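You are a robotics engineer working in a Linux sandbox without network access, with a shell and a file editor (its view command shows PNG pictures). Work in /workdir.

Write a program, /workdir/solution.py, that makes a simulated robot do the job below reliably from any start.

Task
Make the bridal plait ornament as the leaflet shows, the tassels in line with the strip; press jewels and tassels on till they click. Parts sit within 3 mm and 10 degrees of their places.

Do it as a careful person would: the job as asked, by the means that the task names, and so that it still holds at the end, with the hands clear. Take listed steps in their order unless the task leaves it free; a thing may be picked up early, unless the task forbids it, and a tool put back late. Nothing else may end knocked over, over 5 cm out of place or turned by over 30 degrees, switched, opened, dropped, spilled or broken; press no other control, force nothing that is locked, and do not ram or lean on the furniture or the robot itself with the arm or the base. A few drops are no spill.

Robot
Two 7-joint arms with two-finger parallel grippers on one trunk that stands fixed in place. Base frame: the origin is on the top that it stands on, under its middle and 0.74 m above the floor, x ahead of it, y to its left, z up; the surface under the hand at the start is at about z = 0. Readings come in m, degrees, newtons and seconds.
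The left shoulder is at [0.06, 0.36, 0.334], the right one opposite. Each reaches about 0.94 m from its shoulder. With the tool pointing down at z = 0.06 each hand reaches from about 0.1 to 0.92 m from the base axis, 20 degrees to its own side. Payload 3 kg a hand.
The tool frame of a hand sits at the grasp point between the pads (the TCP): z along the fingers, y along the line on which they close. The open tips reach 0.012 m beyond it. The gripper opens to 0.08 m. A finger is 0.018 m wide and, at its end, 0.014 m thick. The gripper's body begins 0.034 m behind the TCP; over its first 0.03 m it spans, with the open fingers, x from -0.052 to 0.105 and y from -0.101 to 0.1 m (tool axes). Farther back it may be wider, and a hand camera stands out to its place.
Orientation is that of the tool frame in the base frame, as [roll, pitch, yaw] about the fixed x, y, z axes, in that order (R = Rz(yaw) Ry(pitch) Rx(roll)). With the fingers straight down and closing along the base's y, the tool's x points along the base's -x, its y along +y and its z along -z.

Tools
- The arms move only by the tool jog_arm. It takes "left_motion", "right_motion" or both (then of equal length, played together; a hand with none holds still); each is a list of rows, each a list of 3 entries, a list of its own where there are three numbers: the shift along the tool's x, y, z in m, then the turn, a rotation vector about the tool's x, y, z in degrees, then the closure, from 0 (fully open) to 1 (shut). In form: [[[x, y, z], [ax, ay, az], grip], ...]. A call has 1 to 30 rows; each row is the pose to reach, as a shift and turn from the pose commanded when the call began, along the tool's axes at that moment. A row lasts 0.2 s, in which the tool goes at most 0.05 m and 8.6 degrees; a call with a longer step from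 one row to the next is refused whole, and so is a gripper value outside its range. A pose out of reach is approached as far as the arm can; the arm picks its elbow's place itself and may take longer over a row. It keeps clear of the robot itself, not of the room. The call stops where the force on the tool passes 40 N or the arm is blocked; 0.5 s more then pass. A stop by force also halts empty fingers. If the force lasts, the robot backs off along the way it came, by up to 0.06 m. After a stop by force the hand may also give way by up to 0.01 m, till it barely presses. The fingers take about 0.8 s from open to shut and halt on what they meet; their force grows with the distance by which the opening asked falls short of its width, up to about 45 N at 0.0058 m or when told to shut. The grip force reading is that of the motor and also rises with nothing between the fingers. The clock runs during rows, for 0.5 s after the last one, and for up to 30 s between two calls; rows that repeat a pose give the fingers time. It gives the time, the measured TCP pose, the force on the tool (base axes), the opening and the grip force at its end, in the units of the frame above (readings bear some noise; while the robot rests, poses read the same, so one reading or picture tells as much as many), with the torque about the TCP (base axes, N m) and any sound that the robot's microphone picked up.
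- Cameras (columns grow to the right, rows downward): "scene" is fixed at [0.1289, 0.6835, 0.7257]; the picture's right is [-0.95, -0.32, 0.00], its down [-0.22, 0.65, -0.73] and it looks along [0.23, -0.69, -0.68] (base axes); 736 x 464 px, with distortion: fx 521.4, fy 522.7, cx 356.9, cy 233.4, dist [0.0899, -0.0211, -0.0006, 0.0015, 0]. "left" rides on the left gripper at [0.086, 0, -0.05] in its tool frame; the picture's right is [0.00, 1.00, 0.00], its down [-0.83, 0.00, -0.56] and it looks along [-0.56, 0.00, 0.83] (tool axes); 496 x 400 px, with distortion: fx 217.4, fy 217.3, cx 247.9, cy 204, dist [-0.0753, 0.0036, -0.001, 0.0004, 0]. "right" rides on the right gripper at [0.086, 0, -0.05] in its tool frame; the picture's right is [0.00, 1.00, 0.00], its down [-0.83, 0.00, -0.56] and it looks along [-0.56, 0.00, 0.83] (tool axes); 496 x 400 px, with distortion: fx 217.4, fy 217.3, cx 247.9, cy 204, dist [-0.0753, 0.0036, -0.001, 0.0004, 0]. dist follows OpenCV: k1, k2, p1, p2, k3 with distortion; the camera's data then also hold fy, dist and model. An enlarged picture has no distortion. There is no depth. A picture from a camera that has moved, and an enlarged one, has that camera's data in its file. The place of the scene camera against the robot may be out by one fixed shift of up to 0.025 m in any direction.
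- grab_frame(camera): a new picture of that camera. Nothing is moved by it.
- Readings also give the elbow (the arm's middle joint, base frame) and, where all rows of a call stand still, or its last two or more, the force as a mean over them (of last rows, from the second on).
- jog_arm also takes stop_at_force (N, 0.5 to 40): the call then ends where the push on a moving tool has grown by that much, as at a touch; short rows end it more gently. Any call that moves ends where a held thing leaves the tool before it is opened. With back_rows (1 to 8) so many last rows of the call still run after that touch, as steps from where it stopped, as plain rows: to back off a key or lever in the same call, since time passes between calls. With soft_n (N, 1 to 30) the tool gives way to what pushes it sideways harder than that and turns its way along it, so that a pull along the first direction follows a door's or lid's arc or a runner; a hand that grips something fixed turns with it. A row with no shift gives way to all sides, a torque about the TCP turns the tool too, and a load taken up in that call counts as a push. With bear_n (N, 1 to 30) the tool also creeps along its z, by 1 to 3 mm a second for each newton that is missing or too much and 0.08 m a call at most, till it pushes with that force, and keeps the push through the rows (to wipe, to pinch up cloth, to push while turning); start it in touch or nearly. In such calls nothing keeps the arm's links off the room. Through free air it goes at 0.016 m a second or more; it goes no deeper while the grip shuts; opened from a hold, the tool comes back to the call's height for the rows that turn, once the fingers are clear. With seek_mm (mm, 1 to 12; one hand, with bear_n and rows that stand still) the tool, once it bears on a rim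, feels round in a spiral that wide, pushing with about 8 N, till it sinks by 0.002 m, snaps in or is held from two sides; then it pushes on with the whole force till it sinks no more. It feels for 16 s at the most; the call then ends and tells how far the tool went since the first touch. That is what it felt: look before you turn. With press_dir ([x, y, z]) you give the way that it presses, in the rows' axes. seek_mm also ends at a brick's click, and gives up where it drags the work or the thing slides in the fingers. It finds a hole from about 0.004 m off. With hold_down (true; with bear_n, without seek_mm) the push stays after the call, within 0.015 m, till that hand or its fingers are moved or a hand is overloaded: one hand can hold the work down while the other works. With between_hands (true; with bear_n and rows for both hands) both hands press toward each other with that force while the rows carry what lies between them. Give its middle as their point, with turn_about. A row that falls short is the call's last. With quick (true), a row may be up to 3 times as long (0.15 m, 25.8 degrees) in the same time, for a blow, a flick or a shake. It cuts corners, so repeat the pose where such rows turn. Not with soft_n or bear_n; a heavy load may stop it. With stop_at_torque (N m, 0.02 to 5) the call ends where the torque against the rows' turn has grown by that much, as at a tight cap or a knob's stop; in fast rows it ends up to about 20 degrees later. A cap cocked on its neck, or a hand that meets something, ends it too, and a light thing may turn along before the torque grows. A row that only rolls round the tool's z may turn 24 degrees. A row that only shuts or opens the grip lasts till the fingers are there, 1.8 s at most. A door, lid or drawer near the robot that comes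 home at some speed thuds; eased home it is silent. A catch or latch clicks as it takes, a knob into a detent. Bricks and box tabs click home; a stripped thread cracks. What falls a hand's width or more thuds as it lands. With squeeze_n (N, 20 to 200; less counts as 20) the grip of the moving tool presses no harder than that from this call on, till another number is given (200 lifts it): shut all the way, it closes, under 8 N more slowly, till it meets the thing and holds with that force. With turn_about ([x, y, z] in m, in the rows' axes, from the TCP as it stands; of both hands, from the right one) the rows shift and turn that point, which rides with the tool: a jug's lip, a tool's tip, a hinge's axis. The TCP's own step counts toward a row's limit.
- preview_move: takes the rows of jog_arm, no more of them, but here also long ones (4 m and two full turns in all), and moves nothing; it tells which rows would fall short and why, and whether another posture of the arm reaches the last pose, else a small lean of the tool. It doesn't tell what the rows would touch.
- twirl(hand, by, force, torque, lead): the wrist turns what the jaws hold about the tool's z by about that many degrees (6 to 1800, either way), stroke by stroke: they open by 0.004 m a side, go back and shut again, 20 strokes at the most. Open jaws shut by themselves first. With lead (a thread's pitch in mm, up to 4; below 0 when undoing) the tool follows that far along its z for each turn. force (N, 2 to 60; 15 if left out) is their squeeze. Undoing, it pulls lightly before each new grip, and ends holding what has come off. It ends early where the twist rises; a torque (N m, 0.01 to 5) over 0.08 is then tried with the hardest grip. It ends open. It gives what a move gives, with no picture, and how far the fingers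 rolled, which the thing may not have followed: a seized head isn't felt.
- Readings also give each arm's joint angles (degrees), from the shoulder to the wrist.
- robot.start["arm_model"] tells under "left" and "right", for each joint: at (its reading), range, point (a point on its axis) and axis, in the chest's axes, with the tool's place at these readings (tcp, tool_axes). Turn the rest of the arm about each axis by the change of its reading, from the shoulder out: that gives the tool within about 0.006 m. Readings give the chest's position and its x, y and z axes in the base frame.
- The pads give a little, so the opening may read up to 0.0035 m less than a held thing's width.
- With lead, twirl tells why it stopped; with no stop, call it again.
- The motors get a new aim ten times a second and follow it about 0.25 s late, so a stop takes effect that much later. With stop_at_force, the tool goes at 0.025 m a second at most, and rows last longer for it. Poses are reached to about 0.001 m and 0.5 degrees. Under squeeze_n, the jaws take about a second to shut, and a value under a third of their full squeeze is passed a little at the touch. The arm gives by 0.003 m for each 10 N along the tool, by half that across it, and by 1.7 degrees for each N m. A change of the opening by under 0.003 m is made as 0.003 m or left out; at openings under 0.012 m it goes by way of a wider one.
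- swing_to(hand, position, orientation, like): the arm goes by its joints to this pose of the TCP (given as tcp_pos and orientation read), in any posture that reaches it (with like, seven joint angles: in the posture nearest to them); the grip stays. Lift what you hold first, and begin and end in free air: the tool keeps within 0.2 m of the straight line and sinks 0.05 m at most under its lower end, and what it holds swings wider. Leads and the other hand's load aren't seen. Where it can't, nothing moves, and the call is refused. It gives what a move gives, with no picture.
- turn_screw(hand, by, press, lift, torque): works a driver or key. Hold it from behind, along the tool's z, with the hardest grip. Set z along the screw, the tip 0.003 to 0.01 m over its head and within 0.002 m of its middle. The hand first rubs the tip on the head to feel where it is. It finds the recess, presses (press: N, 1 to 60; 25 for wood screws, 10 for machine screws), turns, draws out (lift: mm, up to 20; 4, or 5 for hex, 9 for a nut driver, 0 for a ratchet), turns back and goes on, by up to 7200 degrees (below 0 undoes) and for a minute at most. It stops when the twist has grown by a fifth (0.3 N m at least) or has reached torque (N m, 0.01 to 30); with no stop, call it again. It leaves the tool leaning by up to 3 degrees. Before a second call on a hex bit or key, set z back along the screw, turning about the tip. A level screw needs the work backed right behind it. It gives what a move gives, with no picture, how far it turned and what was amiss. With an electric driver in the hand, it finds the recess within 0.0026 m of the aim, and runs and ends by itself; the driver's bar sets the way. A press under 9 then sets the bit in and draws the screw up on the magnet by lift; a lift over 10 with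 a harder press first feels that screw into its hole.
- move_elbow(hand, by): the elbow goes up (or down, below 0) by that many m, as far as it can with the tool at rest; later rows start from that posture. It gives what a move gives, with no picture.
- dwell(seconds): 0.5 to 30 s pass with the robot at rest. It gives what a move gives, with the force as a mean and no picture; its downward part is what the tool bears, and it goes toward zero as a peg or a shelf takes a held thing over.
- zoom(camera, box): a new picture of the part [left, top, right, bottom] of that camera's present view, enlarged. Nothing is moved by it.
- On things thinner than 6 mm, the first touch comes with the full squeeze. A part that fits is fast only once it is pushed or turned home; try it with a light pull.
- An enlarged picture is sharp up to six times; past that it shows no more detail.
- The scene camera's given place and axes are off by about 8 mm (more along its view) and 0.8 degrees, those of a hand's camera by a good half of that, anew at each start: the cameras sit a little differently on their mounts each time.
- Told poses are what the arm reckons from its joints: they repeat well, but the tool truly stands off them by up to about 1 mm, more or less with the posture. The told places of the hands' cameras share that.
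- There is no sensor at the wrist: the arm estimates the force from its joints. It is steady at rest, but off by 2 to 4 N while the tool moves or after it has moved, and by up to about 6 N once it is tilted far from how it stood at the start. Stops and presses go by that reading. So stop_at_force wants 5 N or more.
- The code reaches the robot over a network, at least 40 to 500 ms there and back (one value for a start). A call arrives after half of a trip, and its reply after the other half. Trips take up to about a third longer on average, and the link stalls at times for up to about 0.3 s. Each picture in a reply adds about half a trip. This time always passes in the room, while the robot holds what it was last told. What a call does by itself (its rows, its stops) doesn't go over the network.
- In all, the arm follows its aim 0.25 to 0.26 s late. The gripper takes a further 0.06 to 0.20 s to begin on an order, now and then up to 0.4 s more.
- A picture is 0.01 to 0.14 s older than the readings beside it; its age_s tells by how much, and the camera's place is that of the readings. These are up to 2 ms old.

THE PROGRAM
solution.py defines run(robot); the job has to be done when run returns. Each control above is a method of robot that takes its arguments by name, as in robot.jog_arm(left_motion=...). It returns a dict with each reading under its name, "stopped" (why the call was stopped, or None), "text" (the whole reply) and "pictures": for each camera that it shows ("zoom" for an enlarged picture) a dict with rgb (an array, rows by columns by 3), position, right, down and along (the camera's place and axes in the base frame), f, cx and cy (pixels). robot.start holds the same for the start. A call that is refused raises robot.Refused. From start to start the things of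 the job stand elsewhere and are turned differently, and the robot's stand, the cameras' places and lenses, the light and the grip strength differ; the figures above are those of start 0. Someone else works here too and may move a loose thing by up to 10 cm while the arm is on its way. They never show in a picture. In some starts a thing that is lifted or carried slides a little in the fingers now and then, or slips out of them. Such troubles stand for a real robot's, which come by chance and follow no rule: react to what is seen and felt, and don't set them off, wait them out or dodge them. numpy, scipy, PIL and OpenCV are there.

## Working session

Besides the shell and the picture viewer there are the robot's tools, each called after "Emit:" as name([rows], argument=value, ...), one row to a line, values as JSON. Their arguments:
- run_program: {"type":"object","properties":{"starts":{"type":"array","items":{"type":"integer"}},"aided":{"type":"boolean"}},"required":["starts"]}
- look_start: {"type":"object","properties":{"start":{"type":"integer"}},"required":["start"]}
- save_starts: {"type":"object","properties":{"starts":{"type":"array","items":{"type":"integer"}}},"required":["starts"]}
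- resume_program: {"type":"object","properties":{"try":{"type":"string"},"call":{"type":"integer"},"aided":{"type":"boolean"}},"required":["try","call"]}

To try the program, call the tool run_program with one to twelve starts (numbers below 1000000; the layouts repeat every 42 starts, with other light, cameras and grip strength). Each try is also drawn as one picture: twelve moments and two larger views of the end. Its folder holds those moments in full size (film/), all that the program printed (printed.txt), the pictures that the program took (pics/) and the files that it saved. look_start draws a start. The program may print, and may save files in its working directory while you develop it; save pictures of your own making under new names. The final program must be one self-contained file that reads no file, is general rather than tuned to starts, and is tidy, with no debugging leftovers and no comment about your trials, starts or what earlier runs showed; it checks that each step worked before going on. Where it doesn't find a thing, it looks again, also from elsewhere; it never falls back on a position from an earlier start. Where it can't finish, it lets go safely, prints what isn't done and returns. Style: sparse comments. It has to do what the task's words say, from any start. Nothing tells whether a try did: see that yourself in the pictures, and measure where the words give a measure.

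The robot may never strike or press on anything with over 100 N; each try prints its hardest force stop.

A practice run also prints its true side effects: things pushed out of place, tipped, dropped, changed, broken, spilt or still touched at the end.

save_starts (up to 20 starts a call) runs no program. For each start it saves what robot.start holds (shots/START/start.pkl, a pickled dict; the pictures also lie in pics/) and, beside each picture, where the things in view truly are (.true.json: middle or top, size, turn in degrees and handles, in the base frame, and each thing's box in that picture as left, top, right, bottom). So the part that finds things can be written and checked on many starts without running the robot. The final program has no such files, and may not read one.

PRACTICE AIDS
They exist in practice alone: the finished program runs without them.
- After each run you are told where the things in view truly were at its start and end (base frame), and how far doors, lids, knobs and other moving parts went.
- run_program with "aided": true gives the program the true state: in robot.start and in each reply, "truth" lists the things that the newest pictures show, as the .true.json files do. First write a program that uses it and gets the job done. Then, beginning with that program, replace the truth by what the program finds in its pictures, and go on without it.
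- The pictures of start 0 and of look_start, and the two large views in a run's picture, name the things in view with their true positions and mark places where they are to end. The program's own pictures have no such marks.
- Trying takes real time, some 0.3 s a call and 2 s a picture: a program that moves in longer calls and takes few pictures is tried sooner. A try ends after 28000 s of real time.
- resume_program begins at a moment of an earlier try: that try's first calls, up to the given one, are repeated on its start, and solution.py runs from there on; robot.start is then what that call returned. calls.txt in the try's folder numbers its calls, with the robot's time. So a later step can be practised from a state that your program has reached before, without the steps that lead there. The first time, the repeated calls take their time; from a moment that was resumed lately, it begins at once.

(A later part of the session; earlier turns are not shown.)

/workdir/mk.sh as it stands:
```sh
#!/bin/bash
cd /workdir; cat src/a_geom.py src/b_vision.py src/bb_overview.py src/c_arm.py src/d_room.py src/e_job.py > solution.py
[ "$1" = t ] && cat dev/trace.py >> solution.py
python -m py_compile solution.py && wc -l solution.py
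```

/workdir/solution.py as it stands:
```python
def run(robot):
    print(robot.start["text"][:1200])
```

```bash
cd /workdir && ./mk.sh t && wc -l src/*.py solution.py && cat src/b_vision.py
```

```text
1703 solution.py
   104 src/a_geom.py
   308 src/b_vision.py
   151 src/bb_overview.py
   250 src/c_arm.py
   339 src/d_room.py
   485 src/e_job.py
  1703 solution.py
  3340 total

# ---------------------------------------------------------------- colours

BODY, WHITE, BLACK, HOLE, FLAT, TINT = range(1, 7)
WOOD = (0.32, 0.47)


def ramp(value, low, high):
    return np.float32(np.clip((value - low) / (high - low), 0, 1))


def morph(image, operation, size):
    return cv2.morphologyEx(image, operation, np.ones((int(size) | 1,) * 2, np.uint8))


def log_channels(view):
    return np.moveaxis(np.log(cv2.GaussianBlur(np.float32(view.rgb), (0, 0), 0.8) + 4), 2, 0)


def colour_cast(views):
    """How much warmer and yellower than usual the table's wood looks in these pictures."""
    warm, yellow = np.hstack([-np.diff(log_channels(view)[:, ::4, ::4].reshape(3, -1), axis=0) for view in views])
    woody = (warm > 0.08) & (warm < 0.65) & (yellow > 0.25) & (yellow < 0.9)
    return [float(np.median(layer[woody])) - usual for layer, usual in zip((warm, yellow), WOOD)]


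def colours(view, point):
    """Maps, from 0 to 1, of the colours that tell parts as far off as the point from the wood and the board."""
    (r, g, b), zoom = log_channels(view), view.scale(point) * MM
    warm, yellow, light = r - g - view.cast[0], g - b - view.cast[1], np.maximum.reduce([r, g, b])
    shade = np.percentile(light, 55) - light
    woody = (warm > 0.16) & (warm < 0.55) & (yellow > 0.26) & (yellow < 0.7) & (shade < 0.8)
    tone = [np.median(warm[woody]), np.median(yellow[woody])] if woody.mean() > 0.08 else WOOD
    pale = ramp(np.hypot(warm - 0.15 * tone[0], yellow - 0.1 * tone[1]) / np.hypot(*tone), 0.65, 0.45)
    slope = sum(np.hypot(*np.gradient(cv2.GaussianBlur(layer, (0, 0), 0.2 * zoom))) for layer in (g, warm))
    clipped = ramp(r, 5.45, 5.55) * ramp(warm, 0.15, 0.35)
    seen = SimpleNamespace(
        pale=pale,
        white=pale * ramp(shade, 0.9, 0.6),
        black=ramp(shade, 0.7, 1.0) * ramp(np.hypot(warm, yellow), 0.6, 0.4),
        blue=ramp(-yellow, 0.1, 0.25) * ramp(-warm, 0.2, 0.4),
        red=ramp(warm + 0.15 * clipped - np.maximum(yellow, 0), 0.45, 0.7),
        orange=ramp(warm + 0.3 * clipped, 0.48, 0.66) * ramp(yellow, 0.7, 1.0),
        green=ramp(-warm, 0.35, 0.6) * ramp(yellow, 0.1, 0.3),
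        stem=ramp(-warm, 0.15, 0.4) * ramp(r - b, -0.1, 0.2),
        bud=ramp(warm, -0.45, -0.2),
        gold=ramp(yellow - tone[1], 0.18, 0.36),
        brass=ramp(2 * warm + yellow, -0.8, 0.4) * ramp(yellow, 0.3, 0.6),
        glare=ramp(np.minimum(r, g), 5.48, 5.54),
        pit=ramp(morph(r, cv2.MORPH_BLACKHAT, 8 * zoom), 0.15, 0.5),
        rough=ramp(cv2.GaussianBlur(slope * zoom, (0, 0), 0.5 * zoom), 0.08, 0.3) * ramp(warm, -0.1, 0.15))
    olive = (1 - seen.blue) * (1 - pale) * ramp(tone[0] * np.clip(yellow / tone[1], 0, 1) - warm, 0.15, 0.3)
    seen.pink, seen.metal = seen.red, np.maximum(seen.gold, olive)
    seen.pearl = morph(seen.white, cv2.MORPH_TOPHAT, 7 * zoom)
    seen.body = morph(np.maximum.reduce([seen.black, seen.pearl, seen.red, seen.metal]), cv2.MORPH_CLOSE, zoom)
    seen.strip = seen.green * morph(morph(seen.green, cv2.MORPH_ERODE, 10 * zoom), cv2.MORPH_DILATE, 16 * zoom)
    return seen


def trinket_evidence(seen):
    body, gem = np.maximum(seen.body * (1 - seen.strip), seen.glare), np.maximum(seen.red, seen.green - seen.strip)
    return {BODY: 2 * body - 1 - 0.8 * np.maximum.reduce([seen.pearl, seen.black, gem]),
            WHITE: body + 2 * seen.pearl - 1.5, BLACK: 0.7 * body + 1.3 * seen.black - 1, TINT: body + 2 * gem - 1.5,
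            HOLE: 2 * (body + seen.rough - 1), FLAT: 2 * (body - seen.rough)}


def wreath_evidence(seen):
    bud, hole = np.maximum.reduce([seen.pale, seen.orange, seen.pink]), seen.pit * seen.bud
    return {BODY: 2 * bud + seen.stem - 1, TINT: seen.stem + 0.5 * bud,
            WHITE: 2 * seen.white - hole - 0.5, HOLE: 2 * hole + 0.5 * seen.bud - 0.5}


def stud_evidence(seen):
    return {BODY: 2 * seen.brass - 0.9, TINT: -0.5 * seen.brass}


def appraise(view, evidence, point, *zooms):
    """Copies of the view, at these px/mm, that carry a map of evidence for each label."""
    view.seen = colours(view, point)
    maps = evidence(view.seen)
    for zoom in zooms:
        small, factor = copy.copy(view), min(1, zoom / (view.scale(point) * MM))
        layers = [cv2.resize(maps.get(label, 0 * maps[BODY]), None, fx=factor, fy=factor,
                             interpolation=cv2.INTER_AREA) for label in range(TINT + 1)]
        small.evidence = np.dstack(layers)
        small.index = np.arange(layers[0].size, dtype=np.int32).reshape(layers[0].shape) * len(layers)
        small.f, small.centre = view.f * factor, (view.centre + 0.5) * factor - 0.5
        yield small


# ---------------------------------------------------------------- fitting shapes to pictures

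ANY = np.eye(6)


def climb(gain, size, step, finest):
    """Pattern search from zero for the top of `gain`."""
    x, best = np.zeros(size), gain(np.zeros(size))
    for _ in range(60):
        origin = x
        for direction in np.eye(size) * step:
            for trial in (x + direction, x - direction):
                if (value := gain(trial)) > best:
                    x, best = trial, value
                    break
        stride = x - origin
        while stride.any() and (value := gain(x + stride)) > best:
            x, best = x + stride, value
        if not stride.any():
            step /= 2
            if step < finest:
                break
    return x


class Shape:
    """Labelled convex pieces, drawn from far to near. A piece may name the point that it is ranked by."""

    def __init__(self, *pieces):
        self.labels, self.pieces = [piece[0] for piece in pieces], [piece[1] for piece in pieces]
        self.points = np.vstack(self.pieces)
        self.ends = np.cumsum([0] + [len(piece) for piece in self.pieces])
        self.ranks = np.array([piece[2] if len(piece) > 2 else piece[1].mean(0) for piece in pieces])
        self.middle = (self.points.min(0) + self.points.max(0)) / 2
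        self.radius = np.linalg.norm(self.points - self.middle, axis=1).max()

    def draw(self, view, place, axes):
        """Label picture of the shape and the pixel of its top left corner."""
        pixels = np.clip(view.project(self.points @ axes.T + place), -600, 1200)
        corner = np.floor(pixels.min(0)).astype(int)
        fixed = np.rint((pixels - corner) * 16).astype(np.int32)
        canvas = np.zeros(fixed.max(0)[::-1] // 16 + 2, np.uint8)
        for i in np.argsort(self.ranks @ ((view.place - place) @ axes), kind="stable"):
            cv2.fillConvexPoly(canvas, cv2.convexHull(fixed[self.ends[i]:self.ends[i + 1]]), self.labels[i], shift=4)
        return canvas, corner

    def overlay(self, view, place, axes):
        canvas, (u, v) = self.draw(view, place, axes)
        return cv2.warpAffine(canvas, np.float32([[1, 0, u], [0, 1, v]]), view.rgb.shape[1::-1],
                              flags=cv2.INTER_NEAREST)

    def support(self, view, place, axes):
        """The pixels that agree with the shape, less those that don't."""
        canvas, (u, v) = self.draw(view, place, axes)
        canvas = canvas[max(-v, 0):, max(-u, 0):]
        index = view.index[max(v, 0):, max(u, 0):][:canvas.shape[0], :canvas.shape[1]]
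        return view.evidence.take(index + canvas[:index.shape[0], :index.shape[1]]).sum()

    def score(self, views, place, axes):
        return np.mean([self.support(view, place, axes) * view.pixel_area(place + axes @ self.middle) for view in views])

    def likeness(self, view, place, axes):
        return self.support(view, place, axes) / np.count_nonzero(self.draw(view, place, axes)[0])

    def find(self, view, place, axes, reach):
        """Best score and pose among the level shifts of up to `reach`."""
        canvas, corner = self.draw(view, place, axes)
        pad = int(reach * view.scale(place)) + 1
        shift = np.float32(np.column_stack([np.eye(2), pad - corner]))
        size = (canvas.shape[1] + 2 * pad, canvas.shape[0] + 2 * pad)
        scores = sum(cv2.matchTemplate(cv2.warpAffine(view.evidence[..., label], shift, size),
                                       np.float32(canvas == label), cv2.TM_CCORR) for label in set(self.labels))
        _, best, _, pixel = cv2.minMaxLoc(scores)
        place = view.hit(view.project(place) + pixel - pad, place[2])
        return best * view.pixel_area(place + axes @ self.middle), place, axes

    def triangulate(self, views, place, axes, reach):
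        """Score and pose where the lines of sight to the best match in each view meet."""
        middles = [self.find(view, place, axes, reach)[1] + axes @ self.middle for view in views]
        across = [np.eye(3) - 0.999 * np.outer(*[unit(middle - view.place)] * 2) for view, middle in zip(views, middles)]
        place = np.linalg.solve(sum(across), sum(map(np.dot, across, middles))) - axes @ self.middle
        return self.score(views, place, axes), place, axes

    def fit(self, views, place, axes, freedom=ANY, step=0.5, finest=0.03):
        """Best score and pose nearby. The rows of `freedom` are the shifts and turns that are allowed."""
        def pose(x):
            turned = turn(5 * x[3:]) @ axes
            return place + x[:3] * MM + (axes - turned) @ self.middle, turned

        def image(p, a):
            return np.ravel([view.project(self.points @ a.T + p) / (view.scale(place) * MM) for view in views])

        motion = np.array([image(*pose(x)) for x in freedom]) - image(place, axes)
        sizes, modes = np.linalg.eigh(2 * motion @ motion.T / motion.shape[1])
        basis = (modes / np.sqrt(sizes + 0.04)).T[::-1] @ freedom
        weights = [view.pixel_area(place) for view in views]

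        def gain(x):
            trial = pose(x @ basis)
            return sum(weight * self.support(view, *trial) for view, weight in zip(views, weights))

        best = pose(climb(gain, len(basis), step, finest) @ basis)
        return self.score(views, *best), *best


def best_of(fits, count=1):
    return sorted(fits, key=first, reverse=True)[:count]


# ---------------------------------------------------------------- the kit

def lathe(profile, sides=20, axis=2):
    """Points of a convex turned piece; the profile lists (position on the axis, radius) in mm."""
    points = [at_height(r * level(a), z) for z, r in profile for a in np.arange(sides) * 360 / sides]
    return np.roll(points, axis + 1, axis=1) * MM


def ball(radius):
    return lathe([(radius * np.sin(a), radius * np.cos(a)) for a in np.radians([-75, -38, 0, 38, 75])], 10)


class Handle(NamedTuple):
    """A way to take a part: the jaws close across the part's axes that `across` lists. Lengths in mm."""
    centre: tuple
    across: tuple
    width: float
    depth: float = 7
    ridge: tuple = (0, 0, 0)
    fits: bool = False
    swivels: bool = False
    turns: tuple = ()
    aside: float = 0
    askew: float = 0

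    @property
    def opening(self):
        cos, sin, _ = level(0 if self.swivels else abs(self.askew))
        return min((self.width + 18 * sin) / cos + 2 * abs(self.aside) + 9, 80) * MM

    @property
    def risk(self):
        return abs(self.aside + self.askew) / 7 + self.width / 40

    def makeshifts(self):
        """A narrow grasp begun off centre or askew, so that the closing jaws draw the part in or turn it."""
        for side in (1, -1) if self.width < 30 else ():
            yield self._replace(fits=False, aside=side * (75 - self.width) / 2)
            for angle in self.turns:
                yield self._replace(fits=False, askew=side * angle)

    def closed_on(self, offset, axes):
        """The part's pose in the tool's frame once the jaws have centred and squared it."""
        centre, closing = offset + axes @ self.centre * MM, axes[1].copy()
        closing[2 if self.swivels else list(self.across)] = 0
        axes = Rotation.align_vectors([[0, 1, 0]], [axes @ closing])[0].as_matrix() @ axes
        return centre * [1, 0, 1] - axes @ self.centre * MM, axes


class Kind(NamedTuple):
    """A sort of part. Its origin is the mouth of its hole, z is up once fitted, x runs along a tassel."""
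    name: str
    shape: Shape
    evidence: object
    rests: list
    handles: list
    settles: float
    lookalikes: tuple = ()
    snaps: bool = True


def wreath(diameter):
    r = diameter / 2
    shape = Shape((BODY, lathe([(0.5, r - 3.2), (5.5, r - 0.2), (10.3, r - 4.2)], 24), -UP),
                  (TINT, lathe([(8.3, r - 9.6)]), -UP / 2),
                  (WHITE, lathe([(9.7, 6.7), (11.6, 6.7)])), (HOLE, lathe([(11.6, 3.5)]), UP))
    rests = [np.eye(3)] + [turn(25 * level(a)) for a in range(0, 360, 60)]
    rim = Handle((0, 0, 3), (2,), diameter - 1, 6, (0, 0, 2), True)
    return Kind("wreath", shape, wreath_evidence, rests, [rim], settles=60, snaps=False)


JEWEL = Kind(
    "jewel",
    Shape((BODY, lathe([(0, 10), (11.4, 10)]), -UP / 2), (HOLE, lathe([(0, 3.3)]), -UP),
          (TINT, lathe([(11.4, 5), (14, 4.5), (14.4, 2)])),
          *[(WHITE, ball(1.9) + centre) for centre in lathe([(12.1, 7.9)], 12)]),
    trinket_evidence,
    [np.eye(3), turn([180, 0, 0])] + [turn(lean * level(a)) for lean in (45, 90, 135) for a in range(0, 360, 30)],
    [Handle((0, 0, 5.7), (2,), 20, ridge=(0, 0, 5.5), fits=True), Handle((0, 0, 7.2), (0, 1), 14.5)],
    settles=40, lookalikes=(180,))

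TASSEL = Kind(
    "tassel",
    Shape((BODY, lathe([(0, 6.2), (0.7, 6.9), (18, 6.9), (21.2, 3.7)])),
          (HOLE, lathe([(0, 3.3)])), (FLAT, lathe([(21.2, 3)])),
          *[(label, lathe(profile, 16, 0) + 10 * MM * UP) for label, profile in [
              (BODY, [(6, 1.7), (18, 1.7)]), (BODY, [(14.6, 1.7), (16.1, 3.7), (17.6, 1.7)]),
              (BODY, [(17.9, 2), (20.4, 5), (25.9, 8.6), (35.1, 10)]), (BLACK, [(35.1, 9.6), (59, 9.7), (62, 6.8)])]]),
    trinket_evidence,
    [turn(yaw * UP) @ turn([roll, 0, 0]) for yaw in range(0, 360, 15) for roll in (0, 60, 120)],
    [Handle((0, 0, 9), (0, 2), 13.5, ridge=(0, 0, 8), fits=True, swivels=True, turns=(25, 45)),
     Handle((42, 0, 10), (0,), 20, turns=(25, 45)), Handle((52, 0, 10), (0,), 20),
     Handle((0, 0, 10.6), (0, 1), 21), Handle((27.5, 0, 10), (1, 2), 68.5)],
    settles=24, lookalikes=(45, 90, 135, 180, 225, 270, 315))

SMALL, MEDIUM, LARGE = wreath(39), wreath(48), wreath(57)

# The leaflet's pattern, from the tassel end: the stud's place along the strip (mm), wreath, its colour, jewel.
PATTERN = [(116.2, SMALL, "orange", "green"), (70.1, SMALL, "white", "red"),
           (19.4, MEDIUM, "pink", "green"), (-35.6, MEDIUM, "white", "red"),
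           (-95.3, LARGE, "orange", "green"), (-159.3, LARGE, "white", "red")]
TASSEL_STUDS = [(188, 0), (158, 26), (158, -26)]
STRIP_LENGTH = 385
BOARD_Z, STRIP_Z, COLLAR_Z, PEG_Z, SHOULDER_Z, PIN_LENGTH = 0.012, 0.019, 0.02, 0.022, 0.0302, 0.0084

PIN_PIECE = (BODY, lathe([(0, 2.2), (5, 2.2), (8.4, 1.2)]))
PIN = Shape((BODY, lathe([(-0.5, 3), (0, 3)])), PIN_PIECE)
STUD = Shape((TINT, lathe([(-10.3, 11), (4, 9)]), -UP), (BODY, lathe([(-10.3, 3), (0, 3)])), PIN_PIECE)
```

```bash
cd /workdir && cat src/e_job.py
```

```text
# ---------------------------------------------------------------- the job

TILES = [(u, v, u + 156, v + 140) for u in (40, 170, 300) for v in (0, 138)]
VIEWPOINTS = [(0.38, 0.2), (0.46, 0.16), (0.36, 0.12), (0.44, 0.27)]
CALIBRATION_POSES = [(60, 0, 0.03, 0.09), (0, 25, 0.06, 0.1), (-30, 0, 0, 0.06), (-100, 0, 0.06, 0.07),
                     (-170, 0, 0.02, 0.09), (-170, 20, 0.03, 0.06)]
FIRM_SQUEEZE, GENTLE_SQUEEZE = 7, 3.6
ATTEMPTS, MISHAPS = 30, 4


def varied(options, pose_of):
    """The options, less those whose tool axes are much like those of an earlier one."""
    earlier = []
    for option in options:
        if all(np.abs(pose_of(option)[1] - axes).max() > min(0.04 * len(earlier), 0.3) for axes in earlier):
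            earlier.append(pose_of(option)[1])
            yield option


class Job:
    def __init__(self, robot):
        self.arms = [Arm(robot, "left"), Arm(robot, "right")]
        self.room = Room(self.arms)
        self.arm = self.part = self.plan = self.held = self.obstacle = self.doubt = None
        self.viewpoints, self.mishaps = itertools.cycle(VIEWPOINTS), 0

    # -- moving

    def way(self, pose, *then):
        """Way points to the pose that keep clear of the room and that the arm can follow, or None."""
        arm, room = self.arm, self.room
        points = hand_points(max(arm.opening, arm.width))
        if self.held:
            points = np.vstack([points, self.part.kind.shape.points @ self.held[1].T + self.held[0]])
        for z in (TRAVEL_Z, 0.13):
            start, end = [(at_height(place, max(place[2], z)), axes) for place, axes in (arm.aim, pose)]
            out, back = [(room.berth(place), axes) for place, axes in (start, end)]
            upright = [(arm.home(z)[0], tool_axes(heading_of(axes))) for _, axes in (start, end)]
            for detour in ([], [out, back], [out, *upright, back], [out, arm.home(z), back]):
                crossing = arm.route([start, *detour, end], 0.02)[len(arm.route([start], 0.02)):]
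                free = all(room.rise(points, *step) < 0 and arm.fold(*step) > 0.33 for step in crossing)
                if free and arm.reaches([start, *detour, end, pose, *then]):
                    return [start, *detour, end, pose]
        return None

    def follow(self, way):
        if not way:
            raise Setback("no free way")
        self.arm.move(*way, step=0.025 if self.held else 0.04)
        self.arm.raise_elbow()

    def go(self, pose):
        self.follow(self.way(pose))

    def withdraw(self, z=TRAVEL_Z):
        """Lift the hand. Close to an arm's base it has to back out along the fingers first."""
        arm, (place, axes) = self.arm, self.arm.aim
        while place[2] < z and self.room.rise(OPEN_HAND, at_height(place, z), axes) == np.inf:
            place = place - 6 * MM * axes[:, 2]
        if apart(place, arm.aim[0]) > MM:
            arm.move((place, axes), step=0.005)
        arm.lift(z)

    def use(self, arm):
        """Bring this arm out and the other one out of the way."""
        if self.arm is arm:
            return
        if self.arm:
            self.go(self.arm.home(0.2))
            self.arm.park()
        self.arm = arm
        if arm:
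            arm.swing(*arm.home(0.34))
            arm.move(arm.home(0.14))

    # -- looking

    def overlook(self):
        self.use(None)
        (x, y), views = next(self.viewpoints), []
        for arm in self.arms:
            arm.park()
        for arm in self.arms:
            arm.swing(np.array([x, y * arm.side, 0.34]), tool_axes(180, 20))
            views.append([arm.zoom(box) for box in TILES])
            arm.cast = colour_cast(views[-1])
            for view in views[-1]:
                view.cast = arm.cast
            arm.park()
        return views

    def take_stock(self, views):
        room, overviews = self.room, [Overview(tiles) for tiles in views]
        room.map_surroundings(overviews)
        parts = [part for arm, overview in zip(self.arms, overviews) for part in overview.parts(room.fitted)
                 if part.middle[1] * arm.side > -0.04 and room.credible(part)]
        room.loose = distinct(parts)
        room.refresh()

    def prepare(self):
        """Find the strip, calibrate both hand cameras on its studs and list the parts."""
        room, views = self.room, self.overlook()
        overviews = [Overview(tiles) for tiles in views]
        strips = [strip for overview in overviews for strip in overview.strips()]
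        if not strips:
            raise Setback("the strip is not in sight")
        room.origin, room.heading = strips[-1]
        room.map_surroundings(overviews)
        room.refresh()
        for arm, tiles in zip(self.arms, views):
            self.use(arm)
            self.calibrate()
            for view in tiles:
                view.remount(arm.mount)
        self.take_stock(views)

    def calibrate(self):
        arm, room, sights = self.arm, self.room, []
        studs = [entry[0] for entry in PATTERN]
        mid = min(range(1, 5), key=lambda i: abs(apart(room.on_strip(studs[i], 0), arm.shoulder) - 0.52))
        for roll, tilt, ahead, below in CALIBRATION_POSES:
            target = room.on_strip(studs[mid], 0, SHOULDER_Z)
            outward = bearing(target - arm.shoulder)
            axes = tool_axes(180 + outward + arm.side * roll, tilt)
            ways = (self.way((target - axes @ [ahead, 0, below] + extra * level(outward), axes))
                    for extra in (0, 0.04, 0.08))
            if way := next(filter(None, ways), None):
                self.follow(way)
                nearest = sorted(studs, key=lambda along: apart(room.on_strip(along, 0), arm.camera().hit(
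                    arm.camera().centre, SHOULDER_Z)))
                sights += [(along, *sight) for along in nearest[:3] for sight in self.sight_stud(along)]
        if len(sights) < 8:
            raise Setback("too few studs in sight")

        def errors(x):
            out = [x[:3] / 25, x[3:6] / 2.5]
            for along, view, pixel in sights:
                view.remount(np.append(x[:3] * MM, x[3:6]))
                stud = at_height(room.origin[:2] + x[6:8] * MM, SHOULDER_Z) + along * MM * level(room.heading + x[8])
                out.append((view.project(stud) - pixel) / (view.scale(stud) * MM))
            return np.concatenate(out)

        result = least_squares(errors, np.zeros(9), loss="soft_l1", f_scale=0.3)
        if np.percentile(np.abs(result.fun[6:]), 75) > 0.6:
            raise Setback("the studs do not match")
        arm.mount = np.append(result.x[:3] * MM, result.x[3:6])
        room.origin, room.heading = room.origin + at_height(result.x[6:8], 0) * MM, room.heading + result.x[8]

    def sight_stud(self, along):
        stud = self.room.on_strip(along, 0, SHOULDER_Z)
        view = self.arm.look(stud, 0.032)
        coarse, fine = appraise(view, stud_evidence, stud, 2, 8)
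        score, place, _ = STUD.fit([fine], *STUD.find(coarse, stud, np.eye(3), 0.02)[1:], ANY[:2])
        pixel = view.project(place)
        if score > 20 and min(*pixel, *(view.rgb.shape[1::-1] - pixel)) > 50:
            yield view, pixel

    def vantage(self, part, wish):
        """Go to where the part can be seen from two sides, near the tool axes wished for; give the second pose."""
        arm, options = self.arm, []
        for heading, tilt in itertools.product(heading_of(wish[1]) + np.arange(0, 360, 15), (0, 15, -15, 30, 42, 52, 58)):
            axes = tool_axes(heading, tilt)
            other = np.abs(axes - wish[1]).max()
            for back, stride in itertools.product((0, 0.03, 0.06), (0.06, 0.045, -0.06)):
                near = at_height(wish[0] - back * level(heading), part.middle[2] + 0.062 + 0.6 * back)
                far = near + stride * (UP / 4 - level(heading))
                cost = max(arm.strain(near, axes), arm.strain(far, axes)) + other + (other > 0.01) + 60 * back
                options.append((cost - 10 * stride, (far, axes), (near, axes)))

        def fair(pose):
            return in_view(pose, np.vstack(part.pieces)) and self.room.rise(OPEN_HAND, *pose) < 0

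        clear = (poses for cost, *poses in sorted(options, key=first) if cost < np.inf and all(map(fair, poses)))
        for far, near in itertools.islice(varied(clear, first), 12):
            if way := self.way(far, near):
                self.follow(way)
                return near
        part.trouble[arm.name] += 4
        raise Setback("no view of the " + part.kind.name)

    def glance(self, part):
        radius = part.kind.shape.radius
        view = self.arm.look(part.middle, radius + 0.016)
        return (view, *appraise(view, part.kind.evidence, part.middle, 0.25 / radius ** 0.5, 0.7 / radius ** 0.5))

    def inspect(self, part, wish):
        self.arm.opening = FULL_OPENING
        near = self.vantage(part, wish)
        glances = [self.glance(part)]
        self.arm.move(near)
        glances.append(self.glance(part))
        self.locate(part, glances, part.kind.rests)
        return glances

    def locate(self, part, glances, rests=()):
        """Fit the part's pose to the pictures, trying the ways it may rest besides the one believed."""
        shape, (views, coarse, fine) = part.kind.shape, zip(*glances)
        guesses = [shape.find(coarse[0], part.middle - axes @ shape.middle, axes, 0.012)
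                   for axes in (part.axes, *rests)]
        guesses = guesses[:2] + best_of(guesses[2:], 5)
        guesses += best_of([shape.triangulate(coarse, *guess[1:], 0.02) for guess in guesses], 3)
        fits = best_of([shape.fit(coarse, *guess[1:], ANY, 1, 0.25) for guess in guesses], 2)
        _, place, axes = fits[0]
        for rolled in (axes @ turn([roll, 0, 0]) for roll in part.kind.lookalikes):
            fits.append((0, place + (axes - rolled) @ shape.middle, rolled))
        fits = [shape.fit(fine, *fit[1:]) for fit in fits]
        rivals = [fit for fit in fits if fit[0] > 0.85 * best_of(fits)[0][0]] or fits
        _, place, axes = max(rivals, key=lambda fit: sum(shape.support(view, *fit[1:]) for view in fine))
        level_lean, slack = (6, 5.5) if part.kind.snaps else (11, 3)
        if min(shape.likeness(view, place, axes) for view in fine) < 0.5 or not self.room.admits(shape, place, axes):
            raise Lost(f"the {part.kind.name} is not where it was")
        if lean(axes) < level_lean:
            ground = self.room.ground[cells(place + axes @ shape.middle + lathe([(0, 7)]))].max()
            place = at_height(place, ground) if abs(place[2] - ground) < slack * MM else place
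            _, place, axes = shape.fit(fine, place, turn(bearing(axes[:, 0]) * UP), ANY[[0, 1, 5]])
        part.place, part.axes, part.score = place, axes, 1.0
        if part.kind is JEWEL:
            gems = [(view.seen, shape.overlay(view, place, axes) == TINT) for view in views]
            red, green = (sum(getattr(seen, c)[gem].sum() for seen, gem in gems) for c in ("red", "green"))
            if lean(axes) < 50:
                part.colour = "red" if red > green else "green"

    def look_around(self, point):
        """List anew the loose parts near the point."""
        arm, room = self.arm, self.room
        arm.opening = FULL_OPENING
        home, axes = arm.home(0.2)
        ways = (self.way((at_height(point + share * (home - point), 0.2) - 0.04 * axes[:, 0], axes))
                for share in (0, 0.3, 0.6, 1))
        self.follow(next(filter(None, ways), None))
        overview = Overview([arm.zoom((u, v, u + 150, v + 125)) for u in (100, 246) for v in (0, 122)])
        seen = [part for part in overview.parts(room.fitted)
                if apart(part.middle, point) < 0.13 and room.credible(part)]
        room.loose += distinct(seen, room.loose)
        room.refresh()

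    # -- taking and placing

    def decide(self, part, seat):
        """Look at the part closely and go over it; give a plan for the arm in use, or None if the part is seated."""
        plan = next(Planner(self.room, part, seat).plans(), None)
        easiest = min(self.arms, key=lambda arm: abs(apart(part.middle, arm.shoulder) - 0.57) + part.trouble[arm.name])
        self.use(plan.arm if plan else easiest)
        glances = self.inspect(part, plan.entry if plan else (part.middle, self.arm.axes))
        for _ in range(4):
            if self.seated(part, seat):
                return None
            for plan in itertools.islice(varied(Planner(self.room, part, seat).plans(), lambda plan: plan.pick), 16):
                hover = at_height(plan.entry[0], part.middle[2] + 0.062), plan.entry[1]
                if plan.arm is not self.arm or (way := self.way(hover, plan.entry, plan.pick)):
                    break
            else:
                break
            if plan.arm is not self.arm:
                part.trouble[self.arm.name] += 2
                self.use(plan.arm)
                glances = self.inspect(part, plan.entry)
                continue
            if np.abs(self.arm.axes - hover[1]).max() < 0.2 and apart(self.arm.place, hover[0]) < 0.02:
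                return plan
            self.follow(way)
            before = part.middle
            glances.append(self.glance(part))
            self.locate(part, glances)
            if np.linalg.norm(part.middle - before) < 0.7 * MM:
                return plan
        part.trouble[self.arm.name] += 4
        raise Hemmed(f"no way to take the {part.kind.name}")

    def seated(self, part, seat):
        return (seat.takes(part) and not part.kind.snaps and lean(part.axes) < 6
                and np.linalg.norm(part.place - self.room.on_strip(*seat.stud, seat.z)) < 3 * MM)

    def take(self, part, plan):
        arm, handle, (place, axes) = self.arm, plan.handle, plan.pick
        part.balks.append(axes)
        arm.opening = handle.opening
        arm.move((at_height(plan.entry[0], arm.aim[0][2]), axes), plan.entry, step=0.008)
        arm.feel(place, step=0.005)
        if arm.place[2] > place[2] + 2.5 * MM:
            raise Obstructed("the fingers met something")
        arm.grip((handle.width - (FIRM_SQUEEZE if part.kind.snaps else GENTLE_SQUEEZE)) * MM)
        if part.kind is LARGE:
            arm.grip(arm.opening, 4)
            arm.grip(arm.opening, 4)
        self.plan, self.held = plan, handle.closed_on(*relative(part.pose, arm.pose))
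        if not self.holding():
            self.release()
            raise Setback(f"the grip on the {part.kind.name} failed")
        self.withdraw()
        part.start_afresh()

    def holding(self):
        """Whether the part is between the fingers. The large wreath is too soft to be felt, so it is looked for."""
        arm, shape = self.arm, self.part.kind.shape
        if self.part.kind is not LARGE:
            return arm.opening + 1.8 * MM < arm.width < (self.plan.handle.width + 3) * MM
        place, axes = carried(self.held, arm.pose)
        view = arm.look(place + axes @ shape.middle, shape.radius)
        stems = colours(view, place).stem
        return stems[shape.overlay(view, place, axes) == TINT].mean() > 0.15

    def release(self):
        arm, opening = self.arm, self.plan.handle.opening
        attempt(arm.ease)
        self.part.place, self.part.axes = carried(self.held, arm.pose)
        self.held = None
        self.room.refresh()
        for rows in (1, 3, 6):
            if attempt(arm.grip, opening, rows) and arm.width > opening - 4 * MM:
                break
        self.withdraw(TRAVEL_Z + 0.01)

    def set_down(self, seat):
        arm, part = self.arm, self.part
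        part.place, part.axes = carried(self.held, arm.aim)
        planner, touched = Planner(self.room, part, seat), False
        while plan := planner.setting_down(self.plan._replace(pick=arm.aim, held=self.held)):
            place, axes = carried(self.held, plan.drop)
            part.visits.append(place + axes @ part.kind.shape.middle)
            if way := self.way((plan.drop[0] + 0.024 * UP, plan.drop[1]), plan.drop):
                self.follow(way)
                arm.lower(plan.drop[0][2])
                if touched or arm.place[2] < plan.drop[0][2] + 9 * MM:
                    return self.release()
                touched = True
                arm.lift()
            planner.spots = [entry for entry in planner.spots if apart(entry[1], part.visits[-1]) > 0.02 + 0.04 * touched]
        raise Setback("no free place")

    def find_pin(self, seat):
        pin = self.room.on_strip(*seat.stud, seat.pin_z)
        coarse, fine = appraise(self.arm.look(pin, 0.022), stud_evidence, pin, 3, 10)
        shape = PIN if seat.kind.snaps else STUD
        for reach in (0.004, 0.012):
            score, place, _ = shape.fit([fine], *shape.find(coarse, pin, np.eye(3), reach)[1:], ANY[:2])
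            if score > 12:
                self.room.origin = self.room.origin + place - pin
                return
        raise Mishap("the stud is not in sight")

    def fit_on(self, seat):
        arm, room, axes = self.arm, self.room, self.plan.drop[1]
        self.go(beside(room.on_strip(*seat.stud), axes))
        self.find_pin(seat)
        home = room.on_strip(*seat.stud, seat.z) - axes @ self.held[0]
        tip = home[2] + seat.pin_z + PIN_LENGTH - seat.z
        arm.move((at_height(home, TRAVEL_Z), axes), (at_height(home, tip + 5 * MM), axes), step=0.02)
        if seat.kind.snaps:
            self.press_home(home, tip)
            room.loose.remove(self.part)
            seat.part = self.part
        else:
            with contextlib.suppress(Slipped):
                arm.lower(max(self.plan.drop[0][2], home[2] + MM))
        self.release()

    def press_home(self, home, tip):
        """Press till it clicks. A part that has slid along the pads stops on the pin's tip and is tried to each side."""
        arm, axes = self.arm, self.arm.aim[1]
        arm.clicked = False
        for shift in (0, 2.5, -2.5, 5, -5):
            if shift:
                aside = home + shift * MM * level(heading_of(axes))
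                arm.move(*[(at_height(place, tip + 5 * MM), axes) for place in (arm.aim[0], aside)], step=0.005)
            for force in (12, 21, 27, 32, 32):
                if self.part.kind is TASSEL:
                    self.straighten()
                attempt(arm.lower, home[2] - 0.015, force, 0.018 / force)
                if arm.clicked:
                    return
                if arm.place[2] > tip - 1.5 * MM:
                    break
            else:
                break
        raise Obstructed("no click")

    def straighten(self):
        """Bring the held tassel in line with the strip. It can swivel between the pads, but not once it has clicked."""
        arm, socket = self.arm, carried(self.held, self.arm.pose)[0]
        view, = appraise(arm.look(arm.place, 0.03), trinket_evidence, socket, 4)
        for finger in fingers(arm.width):
            outline = cv2.convexHull(np.int32(view.project(finger @ arm.axes.T + arm.place)))
            view.evidence *= cv2.fillConvexPoly(np.ones(view.index.shape, np.uint8), outline, 0)[..., None]
        askew = max(range(-15, 16), key=lambda a: TASSEL.shape.score([view], socket, turn((self.room.heading + a) * UP)))
        if abs(askew) > 8:
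            raise Setback("the tassel has shifted in the fingers")
        if abs(askew) > 2:
            attempt(arm.move, carried((arm.aim[0] - socket, arm.aim[1]), (socket, turn(-askew * UP))))

    # -- the order of work

    def choose(self, seat):
        stud = self.room.on_strip(*seat.stud)
        parts = [part for part in self.room.loose if part.kind is seat.kind and part.colour in (seat.colour, None)]
        return min(parts, default=None, key=lambda part: apart(part.middle, stud) + (part.colour != seat.colour)
                   + 15 * max(0.75 - part.score, 0) + sum(part.trouble.values()) / 8 - (part is self.part))

    def advance(self, seat):
        """One step toward filling the seat: find its part, turn or move it, fit it or see that it is seated."""
        if not self.held:
            if self.doubt is not None:
                attempt(self.look_around, self.doubt)
            part = self.obstacle or next(iter(self.room.in_the_way(seat)), None) or self.choose(seat)
            self.part, self.obstacle, self.doubt = part, None, None
            if not part:
                return self.take_stock(self.overlook())
            plan = self.decide(part, seat)
            if not plan:
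                self.room.loose.remove(part)
                seat.part = part
                return
            self.take(part, plan)
        if not self.holding():
            raise Slipped(f"the {self.part.kind.name} is not in the hand")
        if self.plan.fits:
            self.fit_on(seat)
        else:
            self.set_down(seat)

    def recover(self, setback, seat):
        room, part = self.room, self.part
        if isinstance(setback, (Obstructed, Mishap)) and self.arm:
            self.doubt = self.arm.place
        if isinstance(setback, Mishap) and self.arm and part:
            part.trouble[self.arm.name] += 2
            part.balks.append(self.arm.axes)
        if self.held and self.holding():
            if not isinstance(setback, Slipped):
                self.plan = self.plan._replace(fits=False)
                part.balks.append(self.plan.pick[1])
        elif self.held or isinstance(setback, Lost):
            self.doubt = self.arm.place if self.held else part.middle
            room.phantoms += [part] * (part.score < 0.8)
            room.loose.remove(part)
            self.held = None
        elif isinstance(setback, Hemmed) and self.choose(seat) is part:
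            room.brush_cloth(part.middle)
            others = [other for other in room.loose if other is not part and apart(other.middle, part.middle) < 0.14]
            self.obstacle = min(others, default=None, key=lambda other: apart(other.middle, part.middle)
                                + sum(other.trouble.values()) + len(other.visits))
        if self.arm:
            self.withdraw()

    def fill(self, seat):
        for _ in range(ATTEMPTS):
            try:
                self.advance(seat)
            except Setback as setback:
                self.mishaps += isinstance(setback, Mishap)
                if self.mishaps >= MISHAPS:
                    break
                attempt(self.recover, setback, seat)
            if seat.part:
                self.mishaps = 0
                break
        self.let_go()

    def let_go(self):
        """Lower what is still in the hand till it rests on something, and open."""
        if self.held:
            attempt(self.arm.lower, 0.0)
            attempt(self.release)

    def run(self):
        if any(attempt(self.prepare) for _ in VIEWPOINTS):
            for seat in self.room.seats:
                if self.mishaps < MISHAPS and (not seat.below or seat.below.part):
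                    self.fill(seat)
        attempt(self.use, None)
        missing = [seat.name for seat in self.room.seats if not seat.part]
        print("Not done: " + ", ".join(missing) if missing else "The ornament is complete.")


def attempt(step, *arguments):
    try:
        step(*arguments)
    except Setback:
        return False
    return True


def run(robot):
    Job(robot).run()
```

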